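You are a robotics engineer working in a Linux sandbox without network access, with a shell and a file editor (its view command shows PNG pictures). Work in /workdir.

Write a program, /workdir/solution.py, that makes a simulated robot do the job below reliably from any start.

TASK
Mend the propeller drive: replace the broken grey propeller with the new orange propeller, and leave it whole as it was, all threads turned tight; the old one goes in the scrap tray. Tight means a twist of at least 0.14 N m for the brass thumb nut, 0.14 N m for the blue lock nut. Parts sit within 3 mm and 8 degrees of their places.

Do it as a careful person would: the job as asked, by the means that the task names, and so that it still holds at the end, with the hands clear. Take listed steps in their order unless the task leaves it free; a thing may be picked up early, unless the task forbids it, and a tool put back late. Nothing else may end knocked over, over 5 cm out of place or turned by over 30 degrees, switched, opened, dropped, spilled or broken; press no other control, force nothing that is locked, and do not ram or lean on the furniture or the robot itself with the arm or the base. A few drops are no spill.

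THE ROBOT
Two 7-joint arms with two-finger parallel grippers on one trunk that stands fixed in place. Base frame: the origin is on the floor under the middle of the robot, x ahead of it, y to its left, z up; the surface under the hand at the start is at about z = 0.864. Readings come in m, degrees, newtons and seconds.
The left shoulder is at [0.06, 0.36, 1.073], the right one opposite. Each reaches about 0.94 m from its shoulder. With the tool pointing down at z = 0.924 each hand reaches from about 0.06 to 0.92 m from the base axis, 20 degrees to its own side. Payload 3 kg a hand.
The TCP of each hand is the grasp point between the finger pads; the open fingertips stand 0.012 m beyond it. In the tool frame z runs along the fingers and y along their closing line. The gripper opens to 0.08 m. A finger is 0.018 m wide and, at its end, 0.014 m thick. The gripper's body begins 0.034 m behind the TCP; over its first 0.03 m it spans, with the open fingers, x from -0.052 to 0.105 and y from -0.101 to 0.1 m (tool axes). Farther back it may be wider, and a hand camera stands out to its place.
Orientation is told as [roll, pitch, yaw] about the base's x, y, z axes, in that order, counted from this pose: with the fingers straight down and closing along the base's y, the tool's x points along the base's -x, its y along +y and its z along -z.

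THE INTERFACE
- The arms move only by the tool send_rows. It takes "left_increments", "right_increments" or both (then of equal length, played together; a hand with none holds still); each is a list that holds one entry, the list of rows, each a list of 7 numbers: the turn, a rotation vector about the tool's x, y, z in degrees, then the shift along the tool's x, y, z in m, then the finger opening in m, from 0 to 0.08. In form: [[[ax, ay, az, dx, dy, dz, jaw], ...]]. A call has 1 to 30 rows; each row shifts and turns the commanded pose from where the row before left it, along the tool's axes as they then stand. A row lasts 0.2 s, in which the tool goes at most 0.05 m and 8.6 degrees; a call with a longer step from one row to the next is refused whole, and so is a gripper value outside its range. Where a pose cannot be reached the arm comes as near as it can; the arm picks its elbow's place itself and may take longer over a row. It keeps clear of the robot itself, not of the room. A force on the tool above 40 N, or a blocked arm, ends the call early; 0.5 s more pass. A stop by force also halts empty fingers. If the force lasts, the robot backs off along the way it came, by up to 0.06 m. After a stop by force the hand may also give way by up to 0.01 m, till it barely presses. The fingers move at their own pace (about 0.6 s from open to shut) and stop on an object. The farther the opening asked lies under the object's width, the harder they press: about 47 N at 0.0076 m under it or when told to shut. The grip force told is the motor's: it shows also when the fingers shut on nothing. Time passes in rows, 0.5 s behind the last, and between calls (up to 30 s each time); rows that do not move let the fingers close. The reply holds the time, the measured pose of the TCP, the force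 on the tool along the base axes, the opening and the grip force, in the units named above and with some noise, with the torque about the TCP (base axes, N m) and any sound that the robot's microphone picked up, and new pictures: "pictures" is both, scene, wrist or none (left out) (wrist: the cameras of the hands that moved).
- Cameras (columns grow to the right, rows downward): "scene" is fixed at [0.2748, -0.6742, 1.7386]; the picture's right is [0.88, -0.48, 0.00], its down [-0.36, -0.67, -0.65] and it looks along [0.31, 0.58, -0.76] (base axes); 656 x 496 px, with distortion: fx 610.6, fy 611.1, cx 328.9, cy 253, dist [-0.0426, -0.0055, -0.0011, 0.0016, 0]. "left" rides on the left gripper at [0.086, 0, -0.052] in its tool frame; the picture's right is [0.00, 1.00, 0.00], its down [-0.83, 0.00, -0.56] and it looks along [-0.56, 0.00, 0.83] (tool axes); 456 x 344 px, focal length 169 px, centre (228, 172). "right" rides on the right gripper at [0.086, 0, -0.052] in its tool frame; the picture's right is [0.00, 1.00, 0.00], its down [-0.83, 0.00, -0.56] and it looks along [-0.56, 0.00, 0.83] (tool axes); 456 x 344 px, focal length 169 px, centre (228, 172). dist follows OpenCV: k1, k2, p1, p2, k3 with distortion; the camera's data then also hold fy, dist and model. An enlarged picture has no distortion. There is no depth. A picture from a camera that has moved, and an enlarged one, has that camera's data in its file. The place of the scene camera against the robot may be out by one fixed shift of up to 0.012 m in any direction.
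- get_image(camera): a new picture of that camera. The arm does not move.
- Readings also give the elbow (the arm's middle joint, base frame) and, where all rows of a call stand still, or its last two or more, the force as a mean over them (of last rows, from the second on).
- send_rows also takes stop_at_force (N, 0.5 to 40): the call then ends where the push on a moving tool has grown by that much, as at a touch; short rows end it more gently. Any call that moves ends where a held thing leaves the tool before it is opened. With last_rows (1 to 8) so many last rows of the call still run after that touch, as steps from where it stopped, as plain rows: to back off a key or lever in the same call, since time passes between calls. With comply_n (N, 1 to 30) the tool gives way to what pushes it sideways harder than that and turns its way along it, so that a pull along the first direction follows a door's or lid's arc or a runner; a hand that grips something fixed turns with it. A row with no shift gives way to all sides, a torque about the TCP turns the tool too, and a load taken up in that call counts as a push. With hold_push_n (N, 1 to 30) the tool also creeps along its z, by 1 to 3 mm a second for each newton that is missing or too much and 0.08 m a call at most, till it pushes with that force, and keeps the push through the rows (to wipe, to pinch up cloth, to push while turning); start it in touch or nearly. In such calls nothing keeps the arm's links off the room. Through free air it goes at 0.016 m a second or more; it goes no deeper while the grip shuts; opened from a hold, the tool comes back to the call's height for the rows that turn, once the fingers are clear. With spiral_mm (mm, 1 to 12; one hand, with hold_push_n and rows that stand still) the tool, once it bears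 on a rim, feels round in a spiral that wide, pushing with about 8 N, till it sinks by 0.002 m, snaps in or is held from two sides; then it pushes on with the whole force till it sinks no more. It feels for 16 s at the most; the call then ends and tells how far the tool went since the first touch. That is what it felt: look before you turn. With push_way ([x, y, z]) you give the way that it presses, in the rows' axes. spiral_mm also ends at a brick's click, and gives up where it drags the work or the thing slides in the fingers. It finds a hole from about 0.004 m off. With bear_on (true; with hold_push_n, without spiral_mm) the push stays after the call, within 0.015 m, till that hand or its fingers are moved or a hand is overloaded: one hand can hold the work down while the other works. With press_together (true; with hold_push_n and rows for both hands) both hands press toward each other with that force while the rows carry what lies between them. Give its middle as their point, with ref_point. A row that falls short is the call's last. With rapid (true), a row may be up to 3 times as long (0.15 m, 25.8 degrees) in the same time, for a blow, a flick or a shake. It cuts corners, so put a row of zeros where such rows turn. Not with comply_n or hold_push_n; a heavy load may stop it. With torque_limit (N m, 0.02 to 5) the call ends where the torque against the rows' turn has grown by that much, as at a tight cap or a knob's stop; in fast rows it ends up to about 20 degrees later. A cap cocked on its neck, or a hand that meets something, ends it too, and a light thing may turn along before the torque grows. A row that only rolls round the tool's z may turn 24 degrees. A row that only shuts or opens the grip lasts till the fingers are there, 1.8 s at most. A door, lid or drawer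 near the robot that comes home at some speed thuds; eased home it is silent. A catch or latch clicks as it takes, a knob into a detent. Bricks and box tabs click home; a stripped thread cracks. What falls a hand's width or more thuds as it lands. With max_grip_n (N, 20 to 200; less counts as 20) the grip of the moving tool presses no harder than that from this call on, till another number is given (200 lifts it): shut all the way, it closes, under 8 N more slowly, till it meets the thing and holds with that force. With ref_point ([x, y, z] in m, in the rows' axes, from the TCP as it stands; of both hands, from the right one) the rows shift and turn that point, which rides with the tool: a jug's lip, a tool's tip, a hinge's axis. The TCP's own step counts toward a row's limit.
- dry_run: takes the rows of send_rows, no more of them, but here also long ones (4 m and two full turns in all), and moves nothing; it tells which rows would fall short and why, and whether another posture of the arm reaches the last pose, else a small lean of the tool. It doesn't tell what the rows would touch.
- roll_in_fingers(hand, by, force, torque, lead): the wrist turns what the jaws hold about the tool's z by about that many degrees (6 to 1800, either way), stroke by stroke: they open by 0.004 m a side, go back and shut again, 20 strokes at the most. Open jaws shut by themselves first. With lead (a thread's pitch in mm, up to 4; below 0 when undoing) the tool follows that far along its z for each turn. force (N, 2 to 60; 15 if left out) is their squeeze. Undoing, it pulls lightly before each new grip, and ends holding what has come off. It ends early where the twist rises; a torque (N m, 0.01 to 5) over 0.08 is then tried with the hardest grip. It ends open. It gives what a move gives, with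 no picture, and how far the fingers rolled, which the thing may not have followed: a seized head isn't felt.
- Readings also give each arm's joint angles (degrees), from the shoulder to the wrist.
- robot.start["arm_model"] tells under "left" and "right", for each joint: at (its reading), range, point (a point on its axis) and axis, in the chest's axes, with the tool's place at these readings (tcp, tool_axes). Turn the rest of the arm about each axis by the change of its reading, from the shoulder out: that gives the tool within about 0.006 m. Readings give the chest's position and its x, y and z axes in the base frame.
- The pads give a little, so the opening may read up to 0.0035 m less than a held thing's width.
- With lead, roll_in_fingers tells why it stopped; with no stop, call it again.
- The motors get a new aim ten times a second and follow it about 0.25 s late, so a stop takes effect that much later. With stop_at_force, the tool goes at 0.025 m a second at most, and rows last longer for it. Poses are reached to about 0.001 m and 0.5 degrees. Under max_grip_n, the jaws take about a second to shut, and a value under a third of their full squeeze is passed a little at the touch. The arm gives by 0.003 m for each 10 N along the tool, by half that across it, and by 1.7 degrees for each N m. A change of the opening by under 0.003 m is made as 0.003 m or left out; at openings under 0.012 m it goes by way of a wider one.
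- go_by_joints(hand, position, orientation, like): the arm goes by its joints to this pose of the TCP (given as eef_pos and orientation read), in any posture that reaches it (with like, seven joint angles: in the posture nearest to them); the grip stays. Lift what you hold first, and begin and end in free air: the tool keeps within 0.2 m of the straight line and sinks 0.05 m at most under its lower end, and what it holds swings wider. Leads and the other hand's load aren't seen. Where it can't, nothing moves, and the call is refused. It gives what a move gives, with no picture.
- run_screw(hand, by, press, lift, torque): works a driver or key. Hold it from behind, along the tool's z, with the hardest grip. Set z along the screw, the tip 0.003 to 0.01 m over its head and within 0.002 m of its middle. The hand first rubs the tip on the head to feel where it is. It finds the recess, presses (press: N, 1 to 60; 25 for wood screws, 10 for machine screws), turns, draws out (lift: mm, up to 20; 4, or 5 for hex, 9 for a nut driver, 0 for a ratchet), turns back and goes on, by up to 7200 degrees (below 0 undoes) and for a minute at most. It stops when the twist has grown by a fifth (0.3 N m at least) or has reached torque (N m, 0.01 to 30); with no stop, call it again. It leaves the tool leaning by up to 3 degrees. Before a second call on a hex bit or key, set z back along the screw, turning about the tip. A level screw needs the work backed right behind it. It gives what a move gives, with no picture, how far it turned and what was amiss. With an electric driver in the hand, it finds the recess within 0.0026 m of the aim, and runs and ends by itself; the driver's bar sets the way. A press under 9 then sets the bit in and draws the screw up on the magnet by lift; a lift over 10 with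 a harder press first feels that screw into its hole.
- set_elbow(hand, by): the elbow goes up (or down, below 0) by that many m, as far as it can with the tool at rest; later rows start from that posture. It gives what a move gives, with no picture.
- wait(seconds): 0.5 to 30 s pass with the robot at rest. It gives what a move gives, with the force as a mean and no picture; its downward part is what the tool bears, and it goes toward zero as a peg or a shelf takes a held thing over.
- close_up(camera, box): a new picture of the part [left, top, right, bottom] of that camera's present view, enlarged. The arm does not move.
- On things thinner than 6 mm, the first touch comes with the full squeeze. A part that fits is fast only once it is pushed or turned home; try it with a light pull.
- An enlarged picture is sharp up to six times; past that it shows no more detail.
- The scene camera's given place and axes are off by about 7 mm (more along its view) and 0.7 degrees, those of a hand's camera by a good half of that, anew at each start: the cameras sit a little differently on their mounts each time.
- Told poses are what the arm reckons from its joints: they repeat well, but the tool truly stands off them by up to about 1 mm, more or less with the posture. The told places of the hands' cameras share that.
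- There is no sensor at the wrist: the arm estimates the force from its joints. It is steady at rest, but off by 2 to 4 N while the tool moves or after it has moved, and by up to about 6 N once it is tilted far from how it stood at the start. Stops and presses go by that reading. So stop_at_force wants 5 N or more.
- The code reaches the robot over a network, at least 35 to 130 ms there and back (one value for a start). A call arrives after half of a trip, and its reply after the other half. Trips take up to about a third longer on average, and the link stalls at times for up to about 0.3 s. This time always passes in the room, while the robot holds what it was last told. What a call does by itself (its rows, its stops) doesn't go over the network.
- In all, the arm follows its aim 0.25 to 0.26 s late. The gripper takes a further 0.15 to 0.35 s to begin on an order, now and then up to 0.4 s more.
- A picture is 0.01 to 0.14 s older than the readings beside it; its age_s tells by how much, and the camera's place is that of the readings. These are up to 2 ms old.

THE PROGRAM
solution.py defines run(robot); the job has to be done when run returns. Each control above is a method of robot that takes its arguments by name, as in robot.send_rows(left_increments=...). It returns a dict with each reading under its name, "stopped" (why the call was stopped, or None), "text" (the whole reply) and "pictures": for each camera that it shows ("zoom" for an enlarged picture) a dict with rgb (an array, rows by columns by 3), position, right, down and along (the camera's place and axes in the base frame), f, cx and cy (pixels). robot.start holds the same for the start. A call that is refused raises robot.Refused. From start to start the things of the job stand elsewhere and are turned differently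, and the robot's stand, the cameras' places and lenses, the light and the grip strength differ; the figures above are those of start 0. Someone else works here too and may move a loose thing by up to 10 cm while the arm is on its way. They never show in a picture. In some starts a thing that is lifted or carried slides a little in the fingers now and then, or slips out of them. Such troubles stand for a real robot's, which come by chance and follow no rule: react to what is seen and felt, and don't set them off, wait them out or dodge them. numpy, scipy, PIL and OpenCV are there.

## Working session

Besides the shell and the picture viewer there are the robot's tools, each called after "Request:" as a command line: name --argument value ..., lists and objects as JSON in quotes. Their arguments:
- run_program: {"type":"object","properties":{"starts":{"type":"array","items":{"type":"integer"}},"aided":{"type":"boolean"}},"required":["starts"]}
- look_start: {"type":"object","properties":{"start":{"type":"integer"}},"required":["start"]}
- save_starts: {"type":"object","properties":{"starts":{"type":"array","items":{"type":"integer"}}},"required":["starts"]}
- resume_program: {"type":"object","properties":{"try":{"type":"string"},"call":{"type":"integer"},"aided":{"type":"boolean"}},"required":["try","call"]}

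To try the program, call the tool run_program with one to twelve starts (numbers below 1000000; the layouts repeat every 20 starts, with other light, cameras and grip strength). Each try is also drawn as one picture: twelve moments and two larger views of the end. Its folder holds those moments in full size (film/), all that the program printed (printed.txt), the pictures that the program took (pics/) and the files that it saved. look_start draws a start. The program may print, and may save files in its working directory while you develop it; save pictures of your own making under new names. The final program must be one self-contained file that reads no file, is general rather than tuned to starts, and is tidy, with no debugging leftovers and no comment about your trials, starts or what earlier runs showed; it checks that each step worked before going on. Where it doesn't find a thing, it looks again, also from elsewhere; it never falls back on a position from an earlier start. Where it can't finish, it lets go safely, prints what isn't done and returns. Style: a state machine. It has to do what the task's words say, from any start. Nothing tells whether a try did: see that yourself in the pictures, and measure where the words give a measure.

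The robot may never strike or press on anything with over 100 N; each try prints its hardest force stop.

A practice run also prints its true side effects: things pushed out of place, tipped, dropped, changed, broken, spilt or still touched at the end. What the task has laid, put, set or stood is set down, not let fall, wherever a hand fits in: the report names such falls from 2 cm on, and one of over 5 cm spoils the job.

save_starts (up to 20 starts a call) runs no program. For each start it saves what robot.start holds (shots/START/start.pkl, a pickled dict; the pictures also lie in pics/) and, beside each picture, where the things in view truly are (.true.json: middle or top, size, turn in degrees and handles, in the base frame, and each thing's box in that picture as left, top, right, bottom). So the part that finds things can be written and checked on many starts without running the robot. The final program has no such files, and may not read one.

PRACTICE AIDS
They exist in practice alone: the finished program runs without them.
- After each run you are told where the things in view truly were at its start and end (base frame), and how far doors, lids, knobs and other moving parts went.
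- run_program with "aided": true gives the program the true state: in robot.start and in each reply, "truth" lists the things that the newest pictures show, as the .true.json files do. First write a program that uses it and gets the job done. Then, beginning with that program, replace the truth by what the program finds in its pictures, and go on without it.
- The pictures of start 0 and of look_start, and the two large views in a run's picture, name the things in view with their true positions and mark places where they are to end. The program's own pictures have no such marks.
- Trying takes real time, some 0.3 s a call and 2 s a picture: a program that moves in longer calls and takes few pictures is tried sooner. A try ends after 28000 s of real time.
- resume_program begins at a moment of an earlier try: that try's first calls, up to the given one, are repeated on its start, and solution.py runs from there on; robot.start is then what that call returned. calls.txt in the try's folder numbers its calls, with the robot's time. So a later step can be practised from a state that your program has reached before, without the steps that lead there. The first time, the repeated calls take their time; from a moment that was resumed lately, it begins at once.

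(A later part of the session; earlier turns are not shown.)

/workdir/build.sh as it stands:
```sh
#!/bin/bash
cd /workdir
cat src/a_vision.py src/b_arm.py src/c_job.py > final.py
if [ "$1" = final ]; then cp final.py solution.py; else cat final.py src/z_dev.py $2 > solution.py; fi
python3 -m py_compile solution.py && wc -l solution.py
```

Request:
resume_program --try "042_start73" --call 440 --aided true

```text
start 73: the program ran to its end; ended at 789 s after 55 calls; force stops 0; side effects: lock nut is still touched; picture: runs/047_start73/film.png
truly, at the start (base frame, m): new orange propeller middle [0.63, -0.28, 0.89], turned -90.0 degrees; spinner cone middle [0.675, 0.02, 1.013], turned -90.0 degrees; broken grey propeller middle [0.675, 0.039, 0.982], turned -90.0 degrees; scrap tray top [0.645, 0.36, 0.868], turned -90.0 degrees
truly, at the end (base frame, m): new orange propeller middle [0.675, 0.02, 0.982], turned -90.0 degrees; propeller washer middle [0.676, 0.02, 0.991], turned -90.0 degrees; brass thumb nut middle [0.675, 0.02, 0.999], turned 50.0 degrees; blue lock nut middle [0.675, 0.02, 1.01], turned -20.0 degrees; broken grey propeller middle [0.644, 0.382, 0.874], turned -90.0 degrees; scrap tray top [0.645, 0.36, 0.868], turned -90.0 degrees; upper right workbench drawer middle [0.732, -0.118, 0.72], slid to 0.0 (shut 0.0, open 0.3); scrap tray middle [0.645, 0.36, 0.875], turned -90.0 degrees; propeller leaflet middle [0.806, -0.35, 0.997], turned -95.0 degrees; lower right workbench drawer middle [0.732, -0.118, 0.626], slid to 0.0 (shut 0.0, open 0.3); balsa sheet middle [0.966, 0.32, 0.872], turned -88.0 degrees
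truly, parts that move: upper right workbench drawer slides from 0 (shut) to 300 (open) mm: 0 at the start, 0 to 0 on the way, 0 at the end; lower right workbench drawer slides from 0 (shut) to 300 (open) mm: 0 at the start, 0 to 0 on the way, 0 at the end
T0 0.08 [0.6743, 0.0203, 1.0195] -4.6
-1 -36.1 T -0.21 z 1.0195 [(-20.0, [1.004, 1.016])]
-1 -35.3 T -0.32 z 1.0195 [(-20.0, [1.004, 1.016])]
-1 -34.1 T -0.24 z 1.0195 [(-19.0, [1.005, 1.016])]
-1 -33.4 T -0.27 z 1.0195 [(-19.0, [1.005, 1.016])]
-2 -30.9 T -0.33 z 1.0195 [(-16.0, [1.005, 1.016])]
-2 -29.2 T -0.37 z 1.0195 [(-15.0, [1.005, 1.016])]
-2 -27.1 T -0.39 z 1.0195 [(-13.0, [1.005, 1.016])]
-2 -25.0 T -0.38 z 1.0195 [(-10.0, [1.005, 1.016])]
-2 -23.2 T -0.34 z 1.0195 [(-9.0, [1.005, 1.016])]
-8 -14.9 T -0.28 z 1.0195 [(0.0, [1.005, 1.016])]
-8 -6.6 T -0.06 z 1.0196 [(8.0, [1.005, 1.016])]
-8 1.2 T 0.0 z 1.0196 [(16.0, [1.005, 1.016])]
-8 9.0 T -0.29 z 1.0196 [(24.0, [1.005, 1.016])]
8 1.3 T -0.06 z 1.0196 [(16.0, [1.005, 1.016])]
8 -6.6 T -0.28 z 1.0196 [(8.0, [1.005, 1.016])]
8 -14.7 T -0.14 z 1.0195 [(0.0, [1.005, 1.016])]
8 -22.5 T 0.03 z 1.0195 [(-8.0, [1.005, 1.016])]
2 -24.4 T 0.03 z 1.0195 [(-10.0, [1.005, 1.016])]
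2 -26.3 T 0.14 z 1.0195 [(-12.0, [1.005, 1.016])]
2 -28.5 T 0.15 z 1.0195 [(-14.0, [1.005, 1.016])]
2 -30.4 T -0.13 z 1.0195 [(-15.0, [1.005, 1.016])]
2 -32.3 T -0.07 z 1.0195 [(-17.0, [1.005, 1.016])]
2 -34.4 T 0.04 z 1.0195 [(-19.0, [1.005, 1.016])]
2 -36.2 T 0.08 z 1.0195 [(-20.0, [1.004, 1.016])]
2 -38.0 T 0.25 z 1.0195 [(-20.0, [1.004, 1.016])]
2 -40.0 T 0.24 z 1.0195 [(-20.0, [1.004, 1.016])]
2 -42.0 T 0.19 z 1.0195 [(-20.0, [1.004, 1.016])]
```

```bash
cd /workdir && cat > solution.py <<'EOF'
def nut(robot):
    r = robot.get_image(camera='left')
    return [(t['yaw'], t['foot_top_z']) for t in r.get('truth', []) if 'blue' in t['name']]
def run(robot):
    r = robot.send_rows(left_increments=[[[0, 0, 0, 0, 0, 0, 0]]], max_grip_n=200)
    print('T0', r['left_wrist_torque'][2], r['left_eef_pos'], r['left_joint angles'][6])
    for turn in [-1] * 4 + [-2] * 3 + [-20] * 6 + [20] * 6 + [2] * 8:
        r = robot.send_rows(left_increments=[[[0, 0, turn, 0, 0, 0, 0]]])
        print(turn, r['left_orientation'][2], 'T', r['left_wrist_torque'][2], 'z', r['left_eef_pos'][2], nut(robot))
EOF
```

```text
(no output)
```

Request:
resume_program --try "042_start68" --call 484 --aided true

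```text
start 68: the program ran to its end; ended at 825 s after 55 calls; force stops 2, the hardest at 40 N; side effects: lock nut is still touched; picture: runs/048_start68/film.png
truly, at the start (base frame, m): new orange propeller middle [0.63, -0.28, 0.89], turned -90.0 degrees; spinner cone middle [0.675, 0.02, 1.013], turned -90.0 degrees; broken grey propeller middle [0.675, 0.038, 0.982], turned -90.0 degrees; scrap tray top [0.645, 0.36, 0.868], turned -90.0 degrees; scrap tray middle [0.645, 0.36, 0.875], turned -90.0 degrees
truly, at the end (base frame, m): new orange propeller middle [0.675, 0.02, 0.982], turned -90.0 degrees; propeller washer middle [0.674, 0.02, 0.991], turned -90.0 degrees; brass thumb nut middle [0.675, 0.02, 0.999], turned 50.0 degrees; blue lock nut middle [0.675, 0.02, 1.01], turned 50.0 degrees; spinner cone middle [0.664, 0.661, 0.901], turned -90.0 degrees; broken grey propeller middle [0.646, 0.376, 0.874], turned -90.0 degrees; scrap tray top [0.645, 0.36, 0.868], turned -90.0 degrees; upper right workbench drawer middle [0.732, -0.119, 0.72], slid to 0.0 (shut 0.0, open 0.3); propeller leaflet middle [0.813, -0.3, 0.997], turned -89.0 degrees; scrap tray middle [0.645, 0.36, 0.875], turned -90.0 degrees; lower right workbench drawer middle [0.732, -0.119, 0.626], slid to 0.0 (shut 0.0, open 0.3); balsa sheet middle [0.966, 0.32, 0.872], turned -88.0 degrees
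truly, parts that move: upper right workbench drawer slides from 0 (shut) to 300 (open) mm: 0 at the start, 0 to 0 on the way, 0 at the end; lower right workbench drawer slides from 0 (shut) to 300 (open) mm: 0 at the start, 0 to 0 on the way, 0 at the end
T0 -0.04 [0.6754, 0.0197, 1.019] 6.4
-1 -24.3 T -0.27 z 1.019 [(51.0, [1.005, 1.016])]
-1 -23.2 T -0.3 z 1.019 [(52.0, [1.005, 1.016])]
-1 -22.2 T -0.31 z 1.019 [(53.0, [1.005, 1.016])]
-1 -21.1 T -0.24 z 1.019 [(54.0, [1.005, 1.016])]
-2 -19.2 T -0.19 z 1.0191 [(56.0, [1.005, 1.016])]
-2 -17.2 T -0.19 z 1.0191 [(58.0, [1.005, 1.016])]
-2 -15.1 T -0.2 z 1.0191 [(60.0, [1.005, 1.016])]
-20 5.2 T -0.08 z 1.0191 [(80.0, [1.005, 1.016])]
-20 25.2 T -0.01 z 1.0192 [(100.0, [1.005, 1.016])]
-20 45.4 T -0.07 z 1.0193 [(120.0, [1.005, 1.016])]
-20 65.2 T -0.05 z 1.0194 [(140.0, [1.005, 1.016])]
-20 85.5 T -0.11 z 1.0194 [(160.0, [1.005, 1.016])]
-20 105.2 T -0.07 z 1.0195 [(-180.0, [1.005, 1.016])]
20 85.3 T -0.17 z 1.0194 [(160.0, [1.005, 1.016])]
20 65.2 T -0.04 z 1.0193 [(140.0, [1.005, 1.016])]
20 45.0 T -0.04 z 1.0193 [(120.0, [1.005, 1.016])]
20 25.1 T -0.03 z 1.0192 [(100.0, [1.005, 1.016])]
20 5.0 T -0.04 z 1.0191 [(80.0, [1.005, 1.016])]
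20 -14.6 T 0.05 z 1.0191 [(60.0, [1.005, 1.016])]
2 -16.5 T 0.13 z 1.0191 [(59.0, [1.005, 1.016])]
2 -18.2 T 0.2 z 1.0192 [(57.0, [1.005, 1.016])]
2 -20.3 T 0.2 z 1.0192 [(55.0, [1.005, 1.016])]
2 -22.3 T 0.07 z 1.0191 [(53.0, [1.005, 1.016])]
2 -24.3 T 0.08 z 1.0191 [(51.0, [1.005, 1.016])]
2 -26.1 T 0.31 z 1.0191 [(50.0, [1.004, 1.016])]
2 -28.0 T 0.41 z 1.0191 [(50.0, [1.004, 1.016])]
2 -29.9 T 0.42 z 1.0191 [(50.0, [1.004, 1.016])]
```

```bash
cd /workdir && ./build.sh final && cp solution.py old/final_049.py && cp -r src old/src_v8 && diff old/final_042.py solution.py; grep -n -i "truth\|debug\|open(\|INJECT\|start [0-9]" solution.py
```

```text
1531 solution.py
980a981,982
>         elif part in self.nuts and self.is_far_down_shaft():   # where its thread may hold it
>             self.let_go(None)
1447a1450,1453
>     def is_far_down_shaft(self):
>         position, lowest_off = self.arm.position, self.plate + SHAFT_TIP + self.part.hang - 0.008
>         return distance(position, self.arm.shaft) < 0.012 and position[2] < lowest_off
> 
1451c1457
<         if arm.position[2] < self.plate + SHAFT_TIP + self.part.hang - 0.008:
---
>         if self.is_far_down_shaft():
```

Request:
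run_program --starts '[76,77,78,79,80,81,82,83,84,85,86,87]'

```text
start 76: the program ran to its end; ended at 830 s after 471 calls; force stops 0; side effects: none; picture: runs/049_start76/film.png
truly, at the start (base frame, m): new orange propeller middle [0.63, -0.28, 0.89], turned -90.0 degrees; spinner cone middle [0.675, 0.02, 1.013], turned -90.0 degrees; broken grey propeller middle [0.675, 0.038, 0.982], turned -90.0 degrees; scrap tray top [0.645, 0.36, 0.868], turned -90.0 degrees; scrap tray middle [0.645, 0.36, 0.875], turned -90.0 degrees
truly, at the end (base frame, m): new orange propeller middle [0.675, 0.02, 0.982], turned -91.0 degrees; propeller washer middle [0.675, 0.02, 0.991], turned -90.0 degrees; brass thumb nut middle [0.675, 0.02, 0.999], turned 46.0 degrees; blue lock nut middle [0.675, 0.02, 1.01], turned 48.0 degrees; spinner cone middle [0.675, 0.02, 1.013], turned -88.0 degrees; broken grey propeller middle [0.645, 0.381, 0.874], turned -90.0 degrees; scrap tray top [0.645, 0.36, 0.868], turned -90.0 degrees; scrap tray middle [0.645, 0.36, 0.875], turned -90.0 degrees; propeller leaflet middle [0.823, -0.322, 0.997], turned -93.0 degrees
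truly, parts that move: upper right workbench drawer slides from 0 (shut) to 300 (open) mm: 0 at the start, 0 to 0 on the way, 0 at the end; lower right workbench drawer slides from 0 (shut) to 300 (open) mm: 0 at the start, 0 to 0 on the way, 0 at the end; vice jaw slides from 0 (shut) to 80 (open) mm: 0 at the start, 0 to 0 on the way, 0 at the end; upper left workbench drawer slides from 0 (shut) to 300 (open) mm: 0 at the start, 0 to 0 on the way, 0 at the end; vice handle turns from 0 (shut) to 7200 (open) degrees: 0 at the start, 0 to 0 on the way, 0 at the end; lower left workbench drawer slides from 0 (shut) to 300 (open) mm: 0 at the start, 0 to 0 on the way, 0 at the end
The propeller is replaced.

start 77: the program ran to its end; ended at 784 s after 464 calls; force stops 0; side effects: none; picture: runs/049_start77/film.png
truly, at the start (base frame, m): new orange propeller middle [0.63, -0.33, 0.89], turned -90.0 degrees; spinner cone middle [0.675, -0.03, 1.013], turned -90.0 degrees; broken grey propeller middle [0.675, -0.012, 0.982], turned -90.0 degrees; scrap tray top [0.645, 0.31, 0.868], turned -90.0 degrees; propeller leaflet middle [0.814, -0.36, 0.997], turned -89.0 degrees
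truly, at the end (base frame, m): new orange propeller middle [0.675, -0.03, 0.982], turned -90.0 degrees; propeller washer middle [0.675, -0.03, 0.991], turned -90.0 degrees; brass thumb nut middle [0.675, -0.03, 0.999], turned 52.0 degrees; blue lock nut middle [0.675, -0.03, 1.01], turned 49.0 degrees; spinner cone middle [0.675, -0.03, 1.013], turned -91.0 degrees; broken grey propeller middle [0.649, 0.329, 0.874], turned -88.0 degrees; scrap tray top [0.645, 0.31, 0.868], turned -90.0 degrees; scrap tray middle [0.645, 0.31, 0.875], turned -90.0 degrees; propeller leaflet middle [0.814, -0.36, 0.997], turned -89.0 degrees
truly, parts that move: upper right workbench drawer slides from 0 (shut) to 300 (open) mm: 0 at the start, 0 to 0 on the way, 0 at the end; lower right workbench drawer slides from 0 (shut) to 300 (open) mm: 0 at the start, 0 to 0 on the way, 0 at the end; vice jaw slides from 0 (shut) to 80 (open) mm: 0 at the start, 0 to 0 on the way, 0 at the end; upper left workbench drawer slides from 0 (shut) to 300 (open) mm: 0 at the start, 0 to 0 on the way, 0 at the end; lower left workbench drawer slides from 0 (shut) to 300 (open) mm: 0 at the start, 0 to 0 on the way, 0 at the end; vice handle turns from 0 (shut) to 7200 (open) degrees: 0 at the start, 0 to 0 on the way, 0 at the end
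The propeller is replaced.

start 78: the program ran to its end; ended at 819 s after 474 calls; force stops 0; side effects: none; picture: runs/049_start78/film.png
truly, at the start (base frame, m): new orange propeller middle [0.63, -0.28, 0.89], turned -90.0 degrees; spinner cone middle [0.675, 0.02, 1.013], turned -90.0 degrees; broken grey propeller middle [0.675, 0.038, 0.982], turned -90.0 degrees; scrap tray top [0.645, 0.36, 0.868], turned -90.0 degrees; propeller leaflet middle [0.814, -0.299, 0.997], turned -91.0 degrees; scrap tray middle [0.645, 0.36, 0.875], turned -90.0 degrees
truly, at the end (base frame, m): new orange propeller middle [0.675, 0.02, 0.982], turned -90.0 degrees; propeller washer middle [0.674, 0.02, 0.991], turned -91.0 degrees; brass thumb nut middle [0.675, 0.02, 0.999], turned 49.0 degrees; blue lock nut middle [0.675, 0.02, 1.01], turned 48.0 degrees; spinner cone middle [0.675, 0.02, 1.013], turned -90.0 degrees; broken grey propeller middle [0.646, 0.38, 0.874], turned -90.0 degrees; scrap tray top [0.645, 0.36, 0.868], turned -90.0 degrees; scrap tray middle [0.645, 0.36, 0.875], turned -90.0 degrees; propeller leaflet middle [0.814, -0.299, 0.997], turned -91.0 degrees
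truly, parts that move: upper right workbench drawer slides from 0 (shut) to 300 (open) mm: 0 at the start, 0 to 0 on the way, 0 at the end; lower right workbench drawer slides from 0 (shut) to 300 (open) mm: 0 at the start, 0 to 0 on the way, 0 at the end; vice jaw slides from 0 (shut) to 80 (open) mm: 0 at the start, 0 to 0 on the way, 0 at the end; upper left workbench drawer slides from 0 (shut) to 300 (open) mm: 0 at the start, 0 to 0 on the way, 0 at the end; lower left workbench drawer slides from 0 (shut) to 300 (open) mm: 0 at the start, 0 to 0 on the way, 0 at the end; vice handle turns from 0 (shut) to 7200 (open) degrees: 0 at the start, 0 to 0 on the way, 0 at the end
The propeller is replaced.

start 79: the program ran to its end; ended at 853 s after 488 calls; force stops 0; side effects: none; picture: runs/049_start79/film.png
truly, at the start (base frame, m): new orange propeller middle [0.63, -0.28, 0.89], turned -90.0 degrees; spinner cone middle [0.675, 0.02, 1.013], turned -90.0 degrees; broken grey propeller middle [0.675, 0.038, 0.982], turned -90.0 degrees; scrap tray top [0.645, 0.36, 0.868], turned -90.0 degrees; scrap tray middle [0.645, 0.36, 0.875], turned -90.0 degrees; propeller leaflet middle [0.774, -0.323, 0.997], turned -93.0 degrees
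truly, at the end (base frame, m): new orange propeller middle [0.675, 0.02, 0.982], turned -91.0 degrees; propeller washer middle [0.675, 0.021, 0.991], turned -90.0 degrees; brass thumb nut middle [0.675, 0.02, 0.999], turned 54.0 degrees; blue lock nut middle [0.675, 0.02, 1.01], turned 50.0 degrees; spinner cone middle [0.675, 0.02, 1.013], turned -91.0 degrees; broken grey propeller middle [0.646, 0.381, 0.874], turned -90.0 degrees; scrap tray top [0.645, 0.36, 0.868], turned -90.0 degrees; scrap tray middle [0.645, 0.36, 0.875], turned -90.0 degrees; propeller leaflet middle [0.774, -0.323, 0.997], turned -93.0 degrees
truly, parts that move: upper right workbench drawer slides from 0 (shut) to 300 (open) mm: 0 at the start, 0 to 0 on the way, 0 at the end; lower right workbench drawer slides from 0 (shut) to 300 (open) mm: 0 at the start, 0 to 0 on the way, 0 at the end; vice jaw slides from 0 (shut) to 80 (open) mm: 0 at the start, 0 to 0 on the way, 0 at the end; upper left workbench drawer slides from 0 (shut) to 300 (open) mm: 0 at the start, 0 to 0 on the way, 0 at the end; lower left workbench drawer slides from 0 (shut) to 300 (open) mm: 0 at the start, 0 to 0 on the way, 0 at the end; vice handle turns from 0 (shut) to 7200 (open) degrees: 0 at the start, 0 to 0 on the way, 0 at the end
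PICK_UP: the fingers missed the washer
The propeller is replaced.

start 80: the program ran to its end; ended at 797 s after 473 calls; force stops 0; side effects: none; picture: runs/049_start80/film.png
truly, at the start (base frame, m): new orange propeller middle [0.63, -0.28, 0.89], turned -90.0 degrees; spinner cone middle [0.675, 0.02, 1.013], turned -90.0 degrees; broken grey propeller middle [0.675, 0.038, 0.982], turned -90.0 degrees; scrap tray top [0.645, 0.36, 0.868], turned -90.0 degrees; propeller leaflet middle [0.784, -0.334, 0.997], turned -93.0 degrees; scrap tray middle [0.645, 0.36, 0.875], turned -90.0 degrees
truly, at the end (base frame, m): new orange propeller middle [0.675, 0.02, 0.982], turned -90.0 degrees; propeller washer middle [0.674, 0.02, 0.991], turned -90.0 degrees; brass thumb nut middle [0.675, 0.02, 0.999], turned 50.0 degrees; blue lock nut middle [0.675, 0.02, 1.01], turned 50.0 degrees; spinner cone middle [0.675, 0.02, 1.013], turned -91.0 degrees; broken grey propeller middle [0.645, 0.383, 0.874], turned -90.0 degrees; scrap tray top [0.645, 0.36, 0.868], turned -90.0 degrees; scrap tray middle [0.645, 0.36, 0.875], turned -90.0 degrees; propeller leaflet middle [0.784, -0.334, 0.997], turned -93.0 degrees
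truly, parts that move: upper right workbench drawer slides from 0 (shut) to 300 (open) mm: 0 at the start, 0 to 0 on the way, 0 at the end; lower right workbench drawer slides from 0 (shut) to 300 (open) mm: 0 at the start, 0 to 0 on the way, 0 at the end; vice jaw slides from 0 (shut) to 80 (open) mm: 0 at the start, 0 to 0 on the way, 0 at the end; upper left workbench drawer slides from 0 (shut) to 300 (open) mm: 0 at the start, 0 to 0 on the way, 0 at the end; lower left workbench drawer slides from 0 (shut) to 300 (open) mm: 0 at the start, 0 to 0 on the way, 0 at the end; vice handle turns from 0 (shut) to 7200 (open) degrees: 0 at the start, 0 to 0 on the way, 0 at the end
The propeller is replaced.

start 81: the program ran to its end; ended at 771 s after 461 calls; force stops 0; side effects: none; picture: runs/049_start81/film.png
truly, at the start (base frame, m): new orange propeller middle [0.63, -0.28, 0.89], turned -90.0 degrees; spinner cone middle [0.675, 0.02, 1.013], turned -90.0 degrees; broken grey propeller middle [0.675, 0.038, 0.982], turned -90.0 degrees; scrap tray top [0.645, 0.36, 0.868], turned -90.0 degrees; propeller leaflet middle [0.807, -0.302, 0.997], turned -93.0 degrees
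truly, at the end (base frame, m): new orange propeller middle [0.675, 0.019, 0.982], turned -91.0 degrees; propeller washer middle [0.675, 0.019, 0.991], turned -73.0 degrees; brass thumb nut middle [0.675, 0.02, 0.999], turned 51.0 degrees; blue lock nut middle [0.675, 0.02, 1.01], turned 49.0 degrees; spinner cone middle [0.675, 0.02, 1.013], turned -99.0 degrees; broken grey propeller middle [0.645, 0.381, 0.874], turned -90.0 degrees; scrap tray top [0.645, 0.36, 0.868], turned -90.0 degrees; scrap tray middle [0.645, 0.36, 0.875], turned -90.0 degrees; propeller leaflet middle [0.807, -0.302, 0.997], turned -93.0 degrees
truly, parts that move: upper right workbench drawer slides from 0 (shut) to 300 (open) mm: 0 at the start, 0 to 0 on the way, 0 at the end; lower right workbench drawer slides from 0 (shut) to 300 (open) mm: 0 at the start, 0 to 0 on the way, 0 at the end; vice jaw slides from 0 (shut) to 80 (open) mm: 0 at the start, 0 to 0 on the way, 0 at the end; upper left workbench drawer slides from 0 (shut) to 300 (open) mm: 0 at the start, 0 to 0 on the way, 0 at the end; lower left workbench drawer slides from 0 (shut) to 300 (open) mm: 0 at the start, 0 to 0 on the way, 0 at the end; vice handle turns from 0 (shut) to 7200 (open) degrees: 0 at the start, 0 to 0 on the way, 0 at the end
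The propeller is replaced.

start 82: the program ran to its end; ended at 807 s after 463 calls; force stops 0; side effects: none; picture: runs/049_start82/film.png
truly, at the start (base frame, m): new orange propeller middle [0.63, -0.28, 0.89], turned -90.0 degrees; spinner cone middle [0.675, 0.02, 1.013], turned -90.0 degrees; broken grey propeller middle [0.675, 0.038, 0.982], turned -90.0 degrees; scrap tray top [0.645, 0.36, 0.868], turned -90.0 degrees; propeller leaflet middle [0.795, -0.328, 0.997], turned -90.0 degrees
truly, at the end (base frame, m): new orange propeller middle [0.675, 0.02, 0.982], turned -91.0 degrees; propeller washer middle [0.675, 0.019, 0.991], turned -90.0 degrees; brass thumb nut middle [0.675, 0.02, 0.999], turned 50.0 degrees; blue lock nut middle [0.675, 0.02, 1.01], turned 50.0 degrees; spinner cone middle [0.675, 0.02, 1.013], turned -90.0 degrees; broken grey propeller middle [0.645, 0.381, 0.874], turned -90.0 degrees; scrap tray top [0.645, 0.36, 0.868], turned -90.0 degrees; scrap tray middle [0.645, 0.36, 0.875], turned -90.0 degrees; propeller leaflet middle [0.795, -0.328, 0.997], turned -90.0 degrees
truly, parts that move: upper right workbench drawer slides from 0 (shut) to 300 (open) mm: 0 at the start, 0 to 0 on the way, 0 at the end; lower right workbench drawer slides from 0 (shut) to 300 (open) mm: 0 at the start, 0 to 0 on the way, 0 at the end; vice jaw slides from 0 (shut) to 80 (open) mm: 0 at the start, 0 to 0 on the way, 0 at the end; upper left workbench drawer slides from 0 (shut) to 300 (open) mm: 0 at the start, 0 to 0 on the way, 0 at the end; lower left workbench drawer slides from 0 (shut) to 300 (open) mm: 0 at the start, 0 to 0 on the way, 0 at the end; vice handle turns from 0 (shut) to 7200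 (open) degrees: 0 at the start, 0 to 0 on the way, 0 at the end
The propeller is replaced.

start 83: the program ran to its end; ended at 778 s after 468 calls; force stops 0; side effects: none; picture: runs/049_start83/film.png
truly, at the start (base frame, m): new orange propeller middle [0.63, -0.28, 0.89], turned -90.0 degrees; spinner cone middle [0.675, 0.02, 1.013], turned -90.0 degrees; broken grey propeller middle [0.675, 0.038, 0.982], turned -90.0 degrees; scrap tray top [0.645, 0.36, 0.868], turned -90.0 degrees
truly, at the end (base frame, m): new orange propeller middle [0.675, 0.02, 0.982], turned -89.0 degrees; propeller washer middle [0.675, 0.019, 0.991], turned -91.0 degrees; brass thumb nut middle [0.675, 0.02, 0.999], turned 49.0 degrees; blue lock nut middle [0.675, 0.02, 1.01], turned 49.0 degrees; spinner cone middle [0.675, 0.02, 1.013], turned -90.0 degrees; broken grey propeller middle [0.644, 0.377, 0.874], turned -91.0 degrees; scrap tray top [0.645, 0.36, 0.868], turned -90.0 degrees; scrap tray middle [0.645, 0.36, 0.875], turned -90.0 degrees; propeller leaflet middle [0.799, -0.313, 0.997], turned -85.0 degrees
truly, parts that move: upper right workbench drawer slides from 0 (shut) to 300 (open) mm: 0 at the start, 0 to 0 on the way, 0 at the end; lower right workbench drawer slides from 0 (shut) to 300 (open) mm: 0 at the start, 0 to 0 on the way, 0 at the end; vice jaw slides from 0 (shut) to 80 (open) mm: 0 at the start, 0 to 0 on the way, 0 at the end; upper left workbench drawer slides from 0 (shut) to 300 (open) mm: 0 at the start, 0 to 0 on the way, 0 at the end; lower left workbench drawer slides from 0 (shut) to 300 (open) mm: 0 at the start, 0 to 0 on the way, 0 at the end; vice handle turns from 0 (shut) to 7200 (open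) degrees: 0 at the start, 0 to 0 on the way, 0 at the end
The propeller is replaced.

start 84: the program ran to its end; ended at 791 s after 469 calls; force stops 0; side effects: none; picture: runs/049_start84/film.png
truly, at the start (base frame, m): new orange propeller middle [0.63, -0.28, 0.89], turned -90.0 degrees; spinner cone middle [0.675, 0.02, 1.013], turned -90.0 degrees; broken grey propeller middle [0.675, 0.039, 0.982], turned -90.0 degrees; scrap tray top [0.645, 0.36, 0.868], turned -90.0 degrees
truly, at the end (base frame, m): new orange propeller middle [0.675, 0.02, 0.982], turned -90.0 degrees; propeller washer middle [0.676, 0.02, 0.991], turned -90.0 degrees; brass thumb nut middle [0.675, 0.02, 0.999], turned 50.0 degrees; blue lock nut middle [0.675, 0.02, 1.01], turned 48.0 degrees; spinner cone middle [0.675, 0.02, 1.013], turned -90.0 degrees; broken grey propeller middle [0.645, 0.38, 0.874], turned -90.0 degrees; scrap tray top [0.645, 0.36, 0.868], turned -90.0 degrees; scrap tray middle [0.645, 0.36, 0.875], turned -90.0 degrees; propeller leaflet middle [0.785, -0.324, 0.997], turned -85.0 degrees
truly, parts that move: upper right workbench drawer slides from 0 (shut) to 300 (open) mm: 0 at the start, 0 to 0 on the way, 0 at the end; lower right workbench drawer slides from 0 (shut) to 300 (open) mm: 0 at the start, 0 to 0 on the way, 0 at the end; vice jaw slides from 0 (shut) to 80 (open) mm: 0 at the start, 0 to 0 on the way, 0 at the end; upper left workbench drawer slides from 0 (shut) to 300 (open) mm: 0 at the start, 0 to 0 on the way, 0 at the end; lower left workbench drawer slides from 0 (shut) to 300 (open) mm: 0 at the start, 0 to 0 on the way, 0 at the end; vice handle turns from 0 (shut) to 7200 (open) degrees: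 0 at the start, 0 to 0 on the way, 0 at the end
The propeller is replaced.

start 85: the program ran to its end; ended at 811 s after 470 calls; force stops 0; side effects: none; picture: runs/049_start85/film.png
truly, at the start (base frame, m): new orange propeller middle [0.63, -0.33, 0.89], turned -90.0 degrees; spinner cone middle [0.675, -0.03, 1.013], turned -90.0 degrees; broken grey propeller middle [0.675, -0.012, 0.982], turned -90.0 degrees; scrap tray top [0.645, 0.31, 0.868], turned -90.0 degrees
truly, at the end (base frame, m): new orange propeller middle [0.675, -0.03, 0.982], turned -92.0 degrees; propeller washer middle [0.675, -0.031, 0.991], turned -89.0 degrees; brass thumb nut middle [0.675, -0.03, 0.999], turned 51.0 degrees; blue lock nut middle [0.675, -0.03, 1.01], turned 52.0 degrees; spinner cone middle [0.675, -0.03, 1.013], turned -91.0 degrees; broken grey propeller middle [0.646, 0.328, 0.874], turned -89.0 degrees; scrap tray top [0.645, 0.31, 0.868], turned -90.0 degrees; scrap tray middle [0.645, 0.31, 0.875], turned -90.0 degrees; propeller leaflet middle [0.794, -0.39, 0.997], turned -85.0 degrees
truly, parts that move: upper right workbench drawer slides from 0 (shut) to 300 (open) mm: 0 at the start, 0 to 0 on the way, 0 at the end; lower right workbench drawer slides from 0 (shut) to 300 (open) mm: 0 at the start, 0 to 0 on the way, 0 at the end; vice jaw slides from 0 (shut) to 80 (open) mm: 0 at the start, 0 to 0 on the way, 0 at the end; upper left workbench drawer slides from 0 (shut) to 300 (open) mm: 0 at the start, 0 to 0 on the way, 0 at the end; vice handle turns from 0 (shut) to 7200 (open) degrees: 0 at the start, 0 to 0 on the way, 0 at the end; lower left workbench drawer slides from 0 (shut) to 300 (open) mm: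 0 at the start, 0 to 0 on the way, 0 at the end
The propeller is replaced.

start 86: the program ran to its end; ended at 787 s after 465 calls; force stops 0; side effects: none; picture: runs/049_start86/film.png
truly, at the start (base frame, m): new orange propeller middle [0.63, -0.28, 0.89], turned -90.0 degrees; spinner cone middle [0.675, 0.02, 1.013], turned -90.0 degrees; broken grey propeller middle [0.675, 0.038, 0.982], turned -90.0 degrees; scrap tray top [0.645, 0.36, 0.868], turned -90.0 degrees; scrap tray middle [0.645, 0.36, 0.875], turned -90.0 degrees
truly, at the end (base frame, m): new orange propeller middle [0.675, 0.019, 0.982], turned -90.0 degrees; propeller washer middle [0.675, 0.02, 0.991], turned -90.0 degrees; brass thumb nut middle [0.675, 0.02, 0.999], turned 54.0 degrees; blue lock nut middle [0.675, 0.02, 1.01], turned 49.0 degrees; spinner cone middle [0.675, 0.02, 1.013], turned -91.0 degrees; broken grey propeller middle [0.646, 0.376, 0.874], turned -90.0 degrees; scrap tray top [0.645, 0.36, 0.868], turned -90.0 degrees; scrap tray middle [0.645, 0.36, 0.875], turned -90.0 degrees; propeller leaflet middle [0.814, -0.323, 0.997], turned -84.0 degrees
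truly, parts that move: upper right workbench drawer slides from 0 (shut) to 300 (open) mm: 0 at the start, 0 to 0 on the way, 0 at the end; lower right workbench drawer slides from 0 (shut) to 300 (open) mm: 0 at the start, 0 to 0 on the way, 0 at the end; vice jaw slides from 0 (shut) to 80 (open) mm: 0 at the start, 0 to 0 on the way, 0 at the end; upper left workbench drawer slides from 0 (shut) to 300 (open) mm: 0 at the start, 0 to 0 on the way, 0 at the end; lower left workbench drawer slides from 0 (shut) to 300 (open) mm: 0 at the start, 0 to 0 on the way, 0 at the end; vice handle turns from 0 (shut) to 7200 (open) degrees: 0 at the start, 0 to 0 on the way, 0 at the end
The propeller is replaced.

start 87: the program ran to its end; ended at 826 s after 467 calls; force stops 0; side effects: none; picture: runs/049_start87/film.png
truly, at the start (base frame, m): new orange propeller middle [0.63, -0.28, 0.89], turned -90.0 degrees; spinner cone middle [0.675, 0.02, 1.013], turned -90.0 degrees; broken grey propeller middle [0.675, 0.038, 0.982], turned -90.0 degrees; scrap tray top [0.645, 0.36, 0.868], turned -90.0 degrees; scrap tray middle [0.645, 0.36, 0.875], turned -90.0 degrees; propeller leaflet middle [0.793, -0.307, 0.997], turned -83.0 degrees
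truly, at the end (base frame, m): new orange propeller middle [0.675, 0.02, 0.982], turned -90.0 degrees; propeller washer middle [0.675, 0.02, 0.991], turned -90.0 degrees; brass thumb nut middle [0.675, 0.02, 0.999], turned 50.0 degrees; blue lock nut middle [0.675, 0.02, 1.01], turned 50.0 degrees; spinner cone middle [0.675, 0.02, 1.013], turned -91.0 degrees; broken grey propeller middle [0.645, 0.38, 0.874], turned -91.0 degrees; scrap tray top [0.645, 0.36, 0.868], turned -90.0 degrees; scrap tray middle [0.645, 0.36, 0.875], turned -90.0 degrees; propeller leaflet middle [0.793, -0.307, 0.997], turned -83.0 degrees
truly, parts that move: upper right workbench drawer slides from 0 (shut) to 300 (open) mm: 0 at the start, 0 to 0 on the way, 0 at the end; lower right workbench drawer slides from 0 (shut) to 300 (open) mm: 0 at the start, 0 to 0 on the way, 0 at the end; vice jaw slides from 0 (shut) to 80 (open) mm: 0 at the start, 0 to 0 on the way, 0 at the end; upper left workbench drawer slides from 0 (shut) to 300 (open) mm: 0 at the start, 0 to 0 on the way, 0 at the end; lower left workbench drawer slides from 0 (shut) to 300 (open) mm: 0 at the start, 0 to 0 on the way, 0 at the end; vice handle turns from 0 (shut) to 7200 (open) degrees: 0 at the start, 0 to 0 on the way, 0 at the end
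The propeller is replaced.
```

```bash
cd /workdir; ls runs/049_start81/pics | grep png | tr '\n' ' '; echo; grep -n -v send_rows runs/049_start81/calls.txt | tr '\n' '|'; echo; grep -n -A32 "^def slot_angle" src/a_vision.py; cat mont.py | head -30
```

```text
000_left.png 000_right.png 000_scene.png 003_left.png 004_right.png 007_zoom.png 010_zoom.png 015_zoom.png 019_zoom.png 021_zoom.png 042_zoom.png 136_zoom.png 213_zoom.png 237_zoom.png 240_left.png 263_left.png 281_zoom.png 284_zoom.png 312_zoom.png 334_zoom.png 409_zoom.png 480_zoom.png 
3:3 2.1 s get_image|4:4 2.2 s get_image|6:6 10.6 s close_up|9:9 13.8 s close_up|13:13 20.6 s close_up|16:16 23.8 s close_up|18:18 26.2 s close_up|35:35 54.3 s close_up|112:112 172.0 s close_up|180:180 279.9 s close_up|202:202 312.2 s close_up|205:205 315.0 s get_image|226:226 345.9 s get_image|243:243 367.2 s close_up|246:246 371.8 s close_up|272:272 418.7 s close_up|292:292 452.8 s close_up|350:350 576.9 s roll_in_fingers|362:362 592.2 s close_up|419:419 712.7 s roll_in_fingers|430:430 727.0 s close_up|
344:def slot_angle(view, place):
345-    """Direction of the cone's slots, from the corners of the nearer one, and how clearly that was seen."""
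346-    poses = grid(*place[:2, None], place[2] + np.linspace(-0.002, 0.002, 5),
347-                 bearing(view.origin - place) + np.arange(-36, 36.1, 0.5))
348-    radius, blur, corners = CONE[0, 0], 0.0004 * view.scale(place), []
349-    wall = polyline([(radius, 0, 0.001), (radius, 0, SLOT_HEIGHT - 0.001)], 12)
350-    for side in (-1, 1):
351-        roof = radius * heading(side * np.linspace(2, 22, 13)) + SLOT_HEIGHT * UP
352-        matches = [view.edges_along(segments(line), poses, blur).mean(1) for line in (wall, roof)]
353-        scores = np.sqrt(np.maximum(matches, 0).prod(0))
354-        corners.append((scores.max(), poses[np.argmax(scores), 3] + side * SLOT_ANGLE / 2))
355-    (_, other), (clearness, angle) = sorted(corners)
356-    return (angle + other) / 2 if abs(angle - other) < 8 else angle, clearness
357-
358-
359-class BenchMap:
360-    """Places on the bench, and how far each lies inside (or, below 0, outside) its bare wood."""
361-    CELL = 0.004
362-
363-    def __init__(self, views):
364-        xs, ys = np.arange(0.4, 1.0, self.CELL), np.arange(-0.9, 0.9, self.CELL)
365-        self.places = grid(xs, ys, [BENCH]).reshape(len(xs), len(ys), 3)
366-        tints = np.array([view.sample('tint', view.pixels(self.places), 1.5) for view in views])
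367-        wood = (np.abs(tints - np.clip(tints, *WOOD)) < (0.14, 0.22)).all(3).any(0)
368-        patches, _ = ndimage.label(cv2.medianBlur(wood.astype(np.uint8), 3))
369-        wood = patches == 1 + np.argmax(np.bincount(patches.ravel(), minlength=2)[1:])
370-        self.ends = ys[wood.any(0)][[0, -1]]
371-        self.bare = self.CELL * (ndimage.distance_transform_edt(wood) - ndimage.distance_transform_edt(~wood))
372-
373-    def bare_at(self, places):
374-        cells = (places[:, :2] - self.places[0, 0, :2]) / self.CELL
375-        return ndimage.map_coordinates(self.bare, cells.T, order=0, cval=-1)
import sys, cv2, numpy as np, os
# mont.py out cols width files...
out, cols, W = sys.argv[1], int(sys.argv[2]), int(sys.argv[3])
ims=[]
for f in sys.argv[4:]:
    im=cv2.imread(f)
    if im is None: print('missing',f); continue
    H=int(W*0.755); s=min(W/im.shape[1],H/im.shape[0])
    im=cv2.resize(im,None,fx=s,fy=s,interpolation=cv2.INTER_AREA if s<1 else cv2.INTER_CUBIC)
    c=np.zeros((H,W,3),np.uint8); c[:im.shape[0],:im.shape[1]]=im[:H,:W]
    cv2.putText(c,'/'.join(f.split('/')[-2:])[-34:],(3,14),0,0.45,(0,255,0),1); ims.append(c)
while len(ims)%cols: ims.append(np.zeros_like(ims[0]))
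cv2.imwrite(out,np.vstack([np.hstack(ims[i:i+cols]) for i in range(0,len(ims),cols)]))
```

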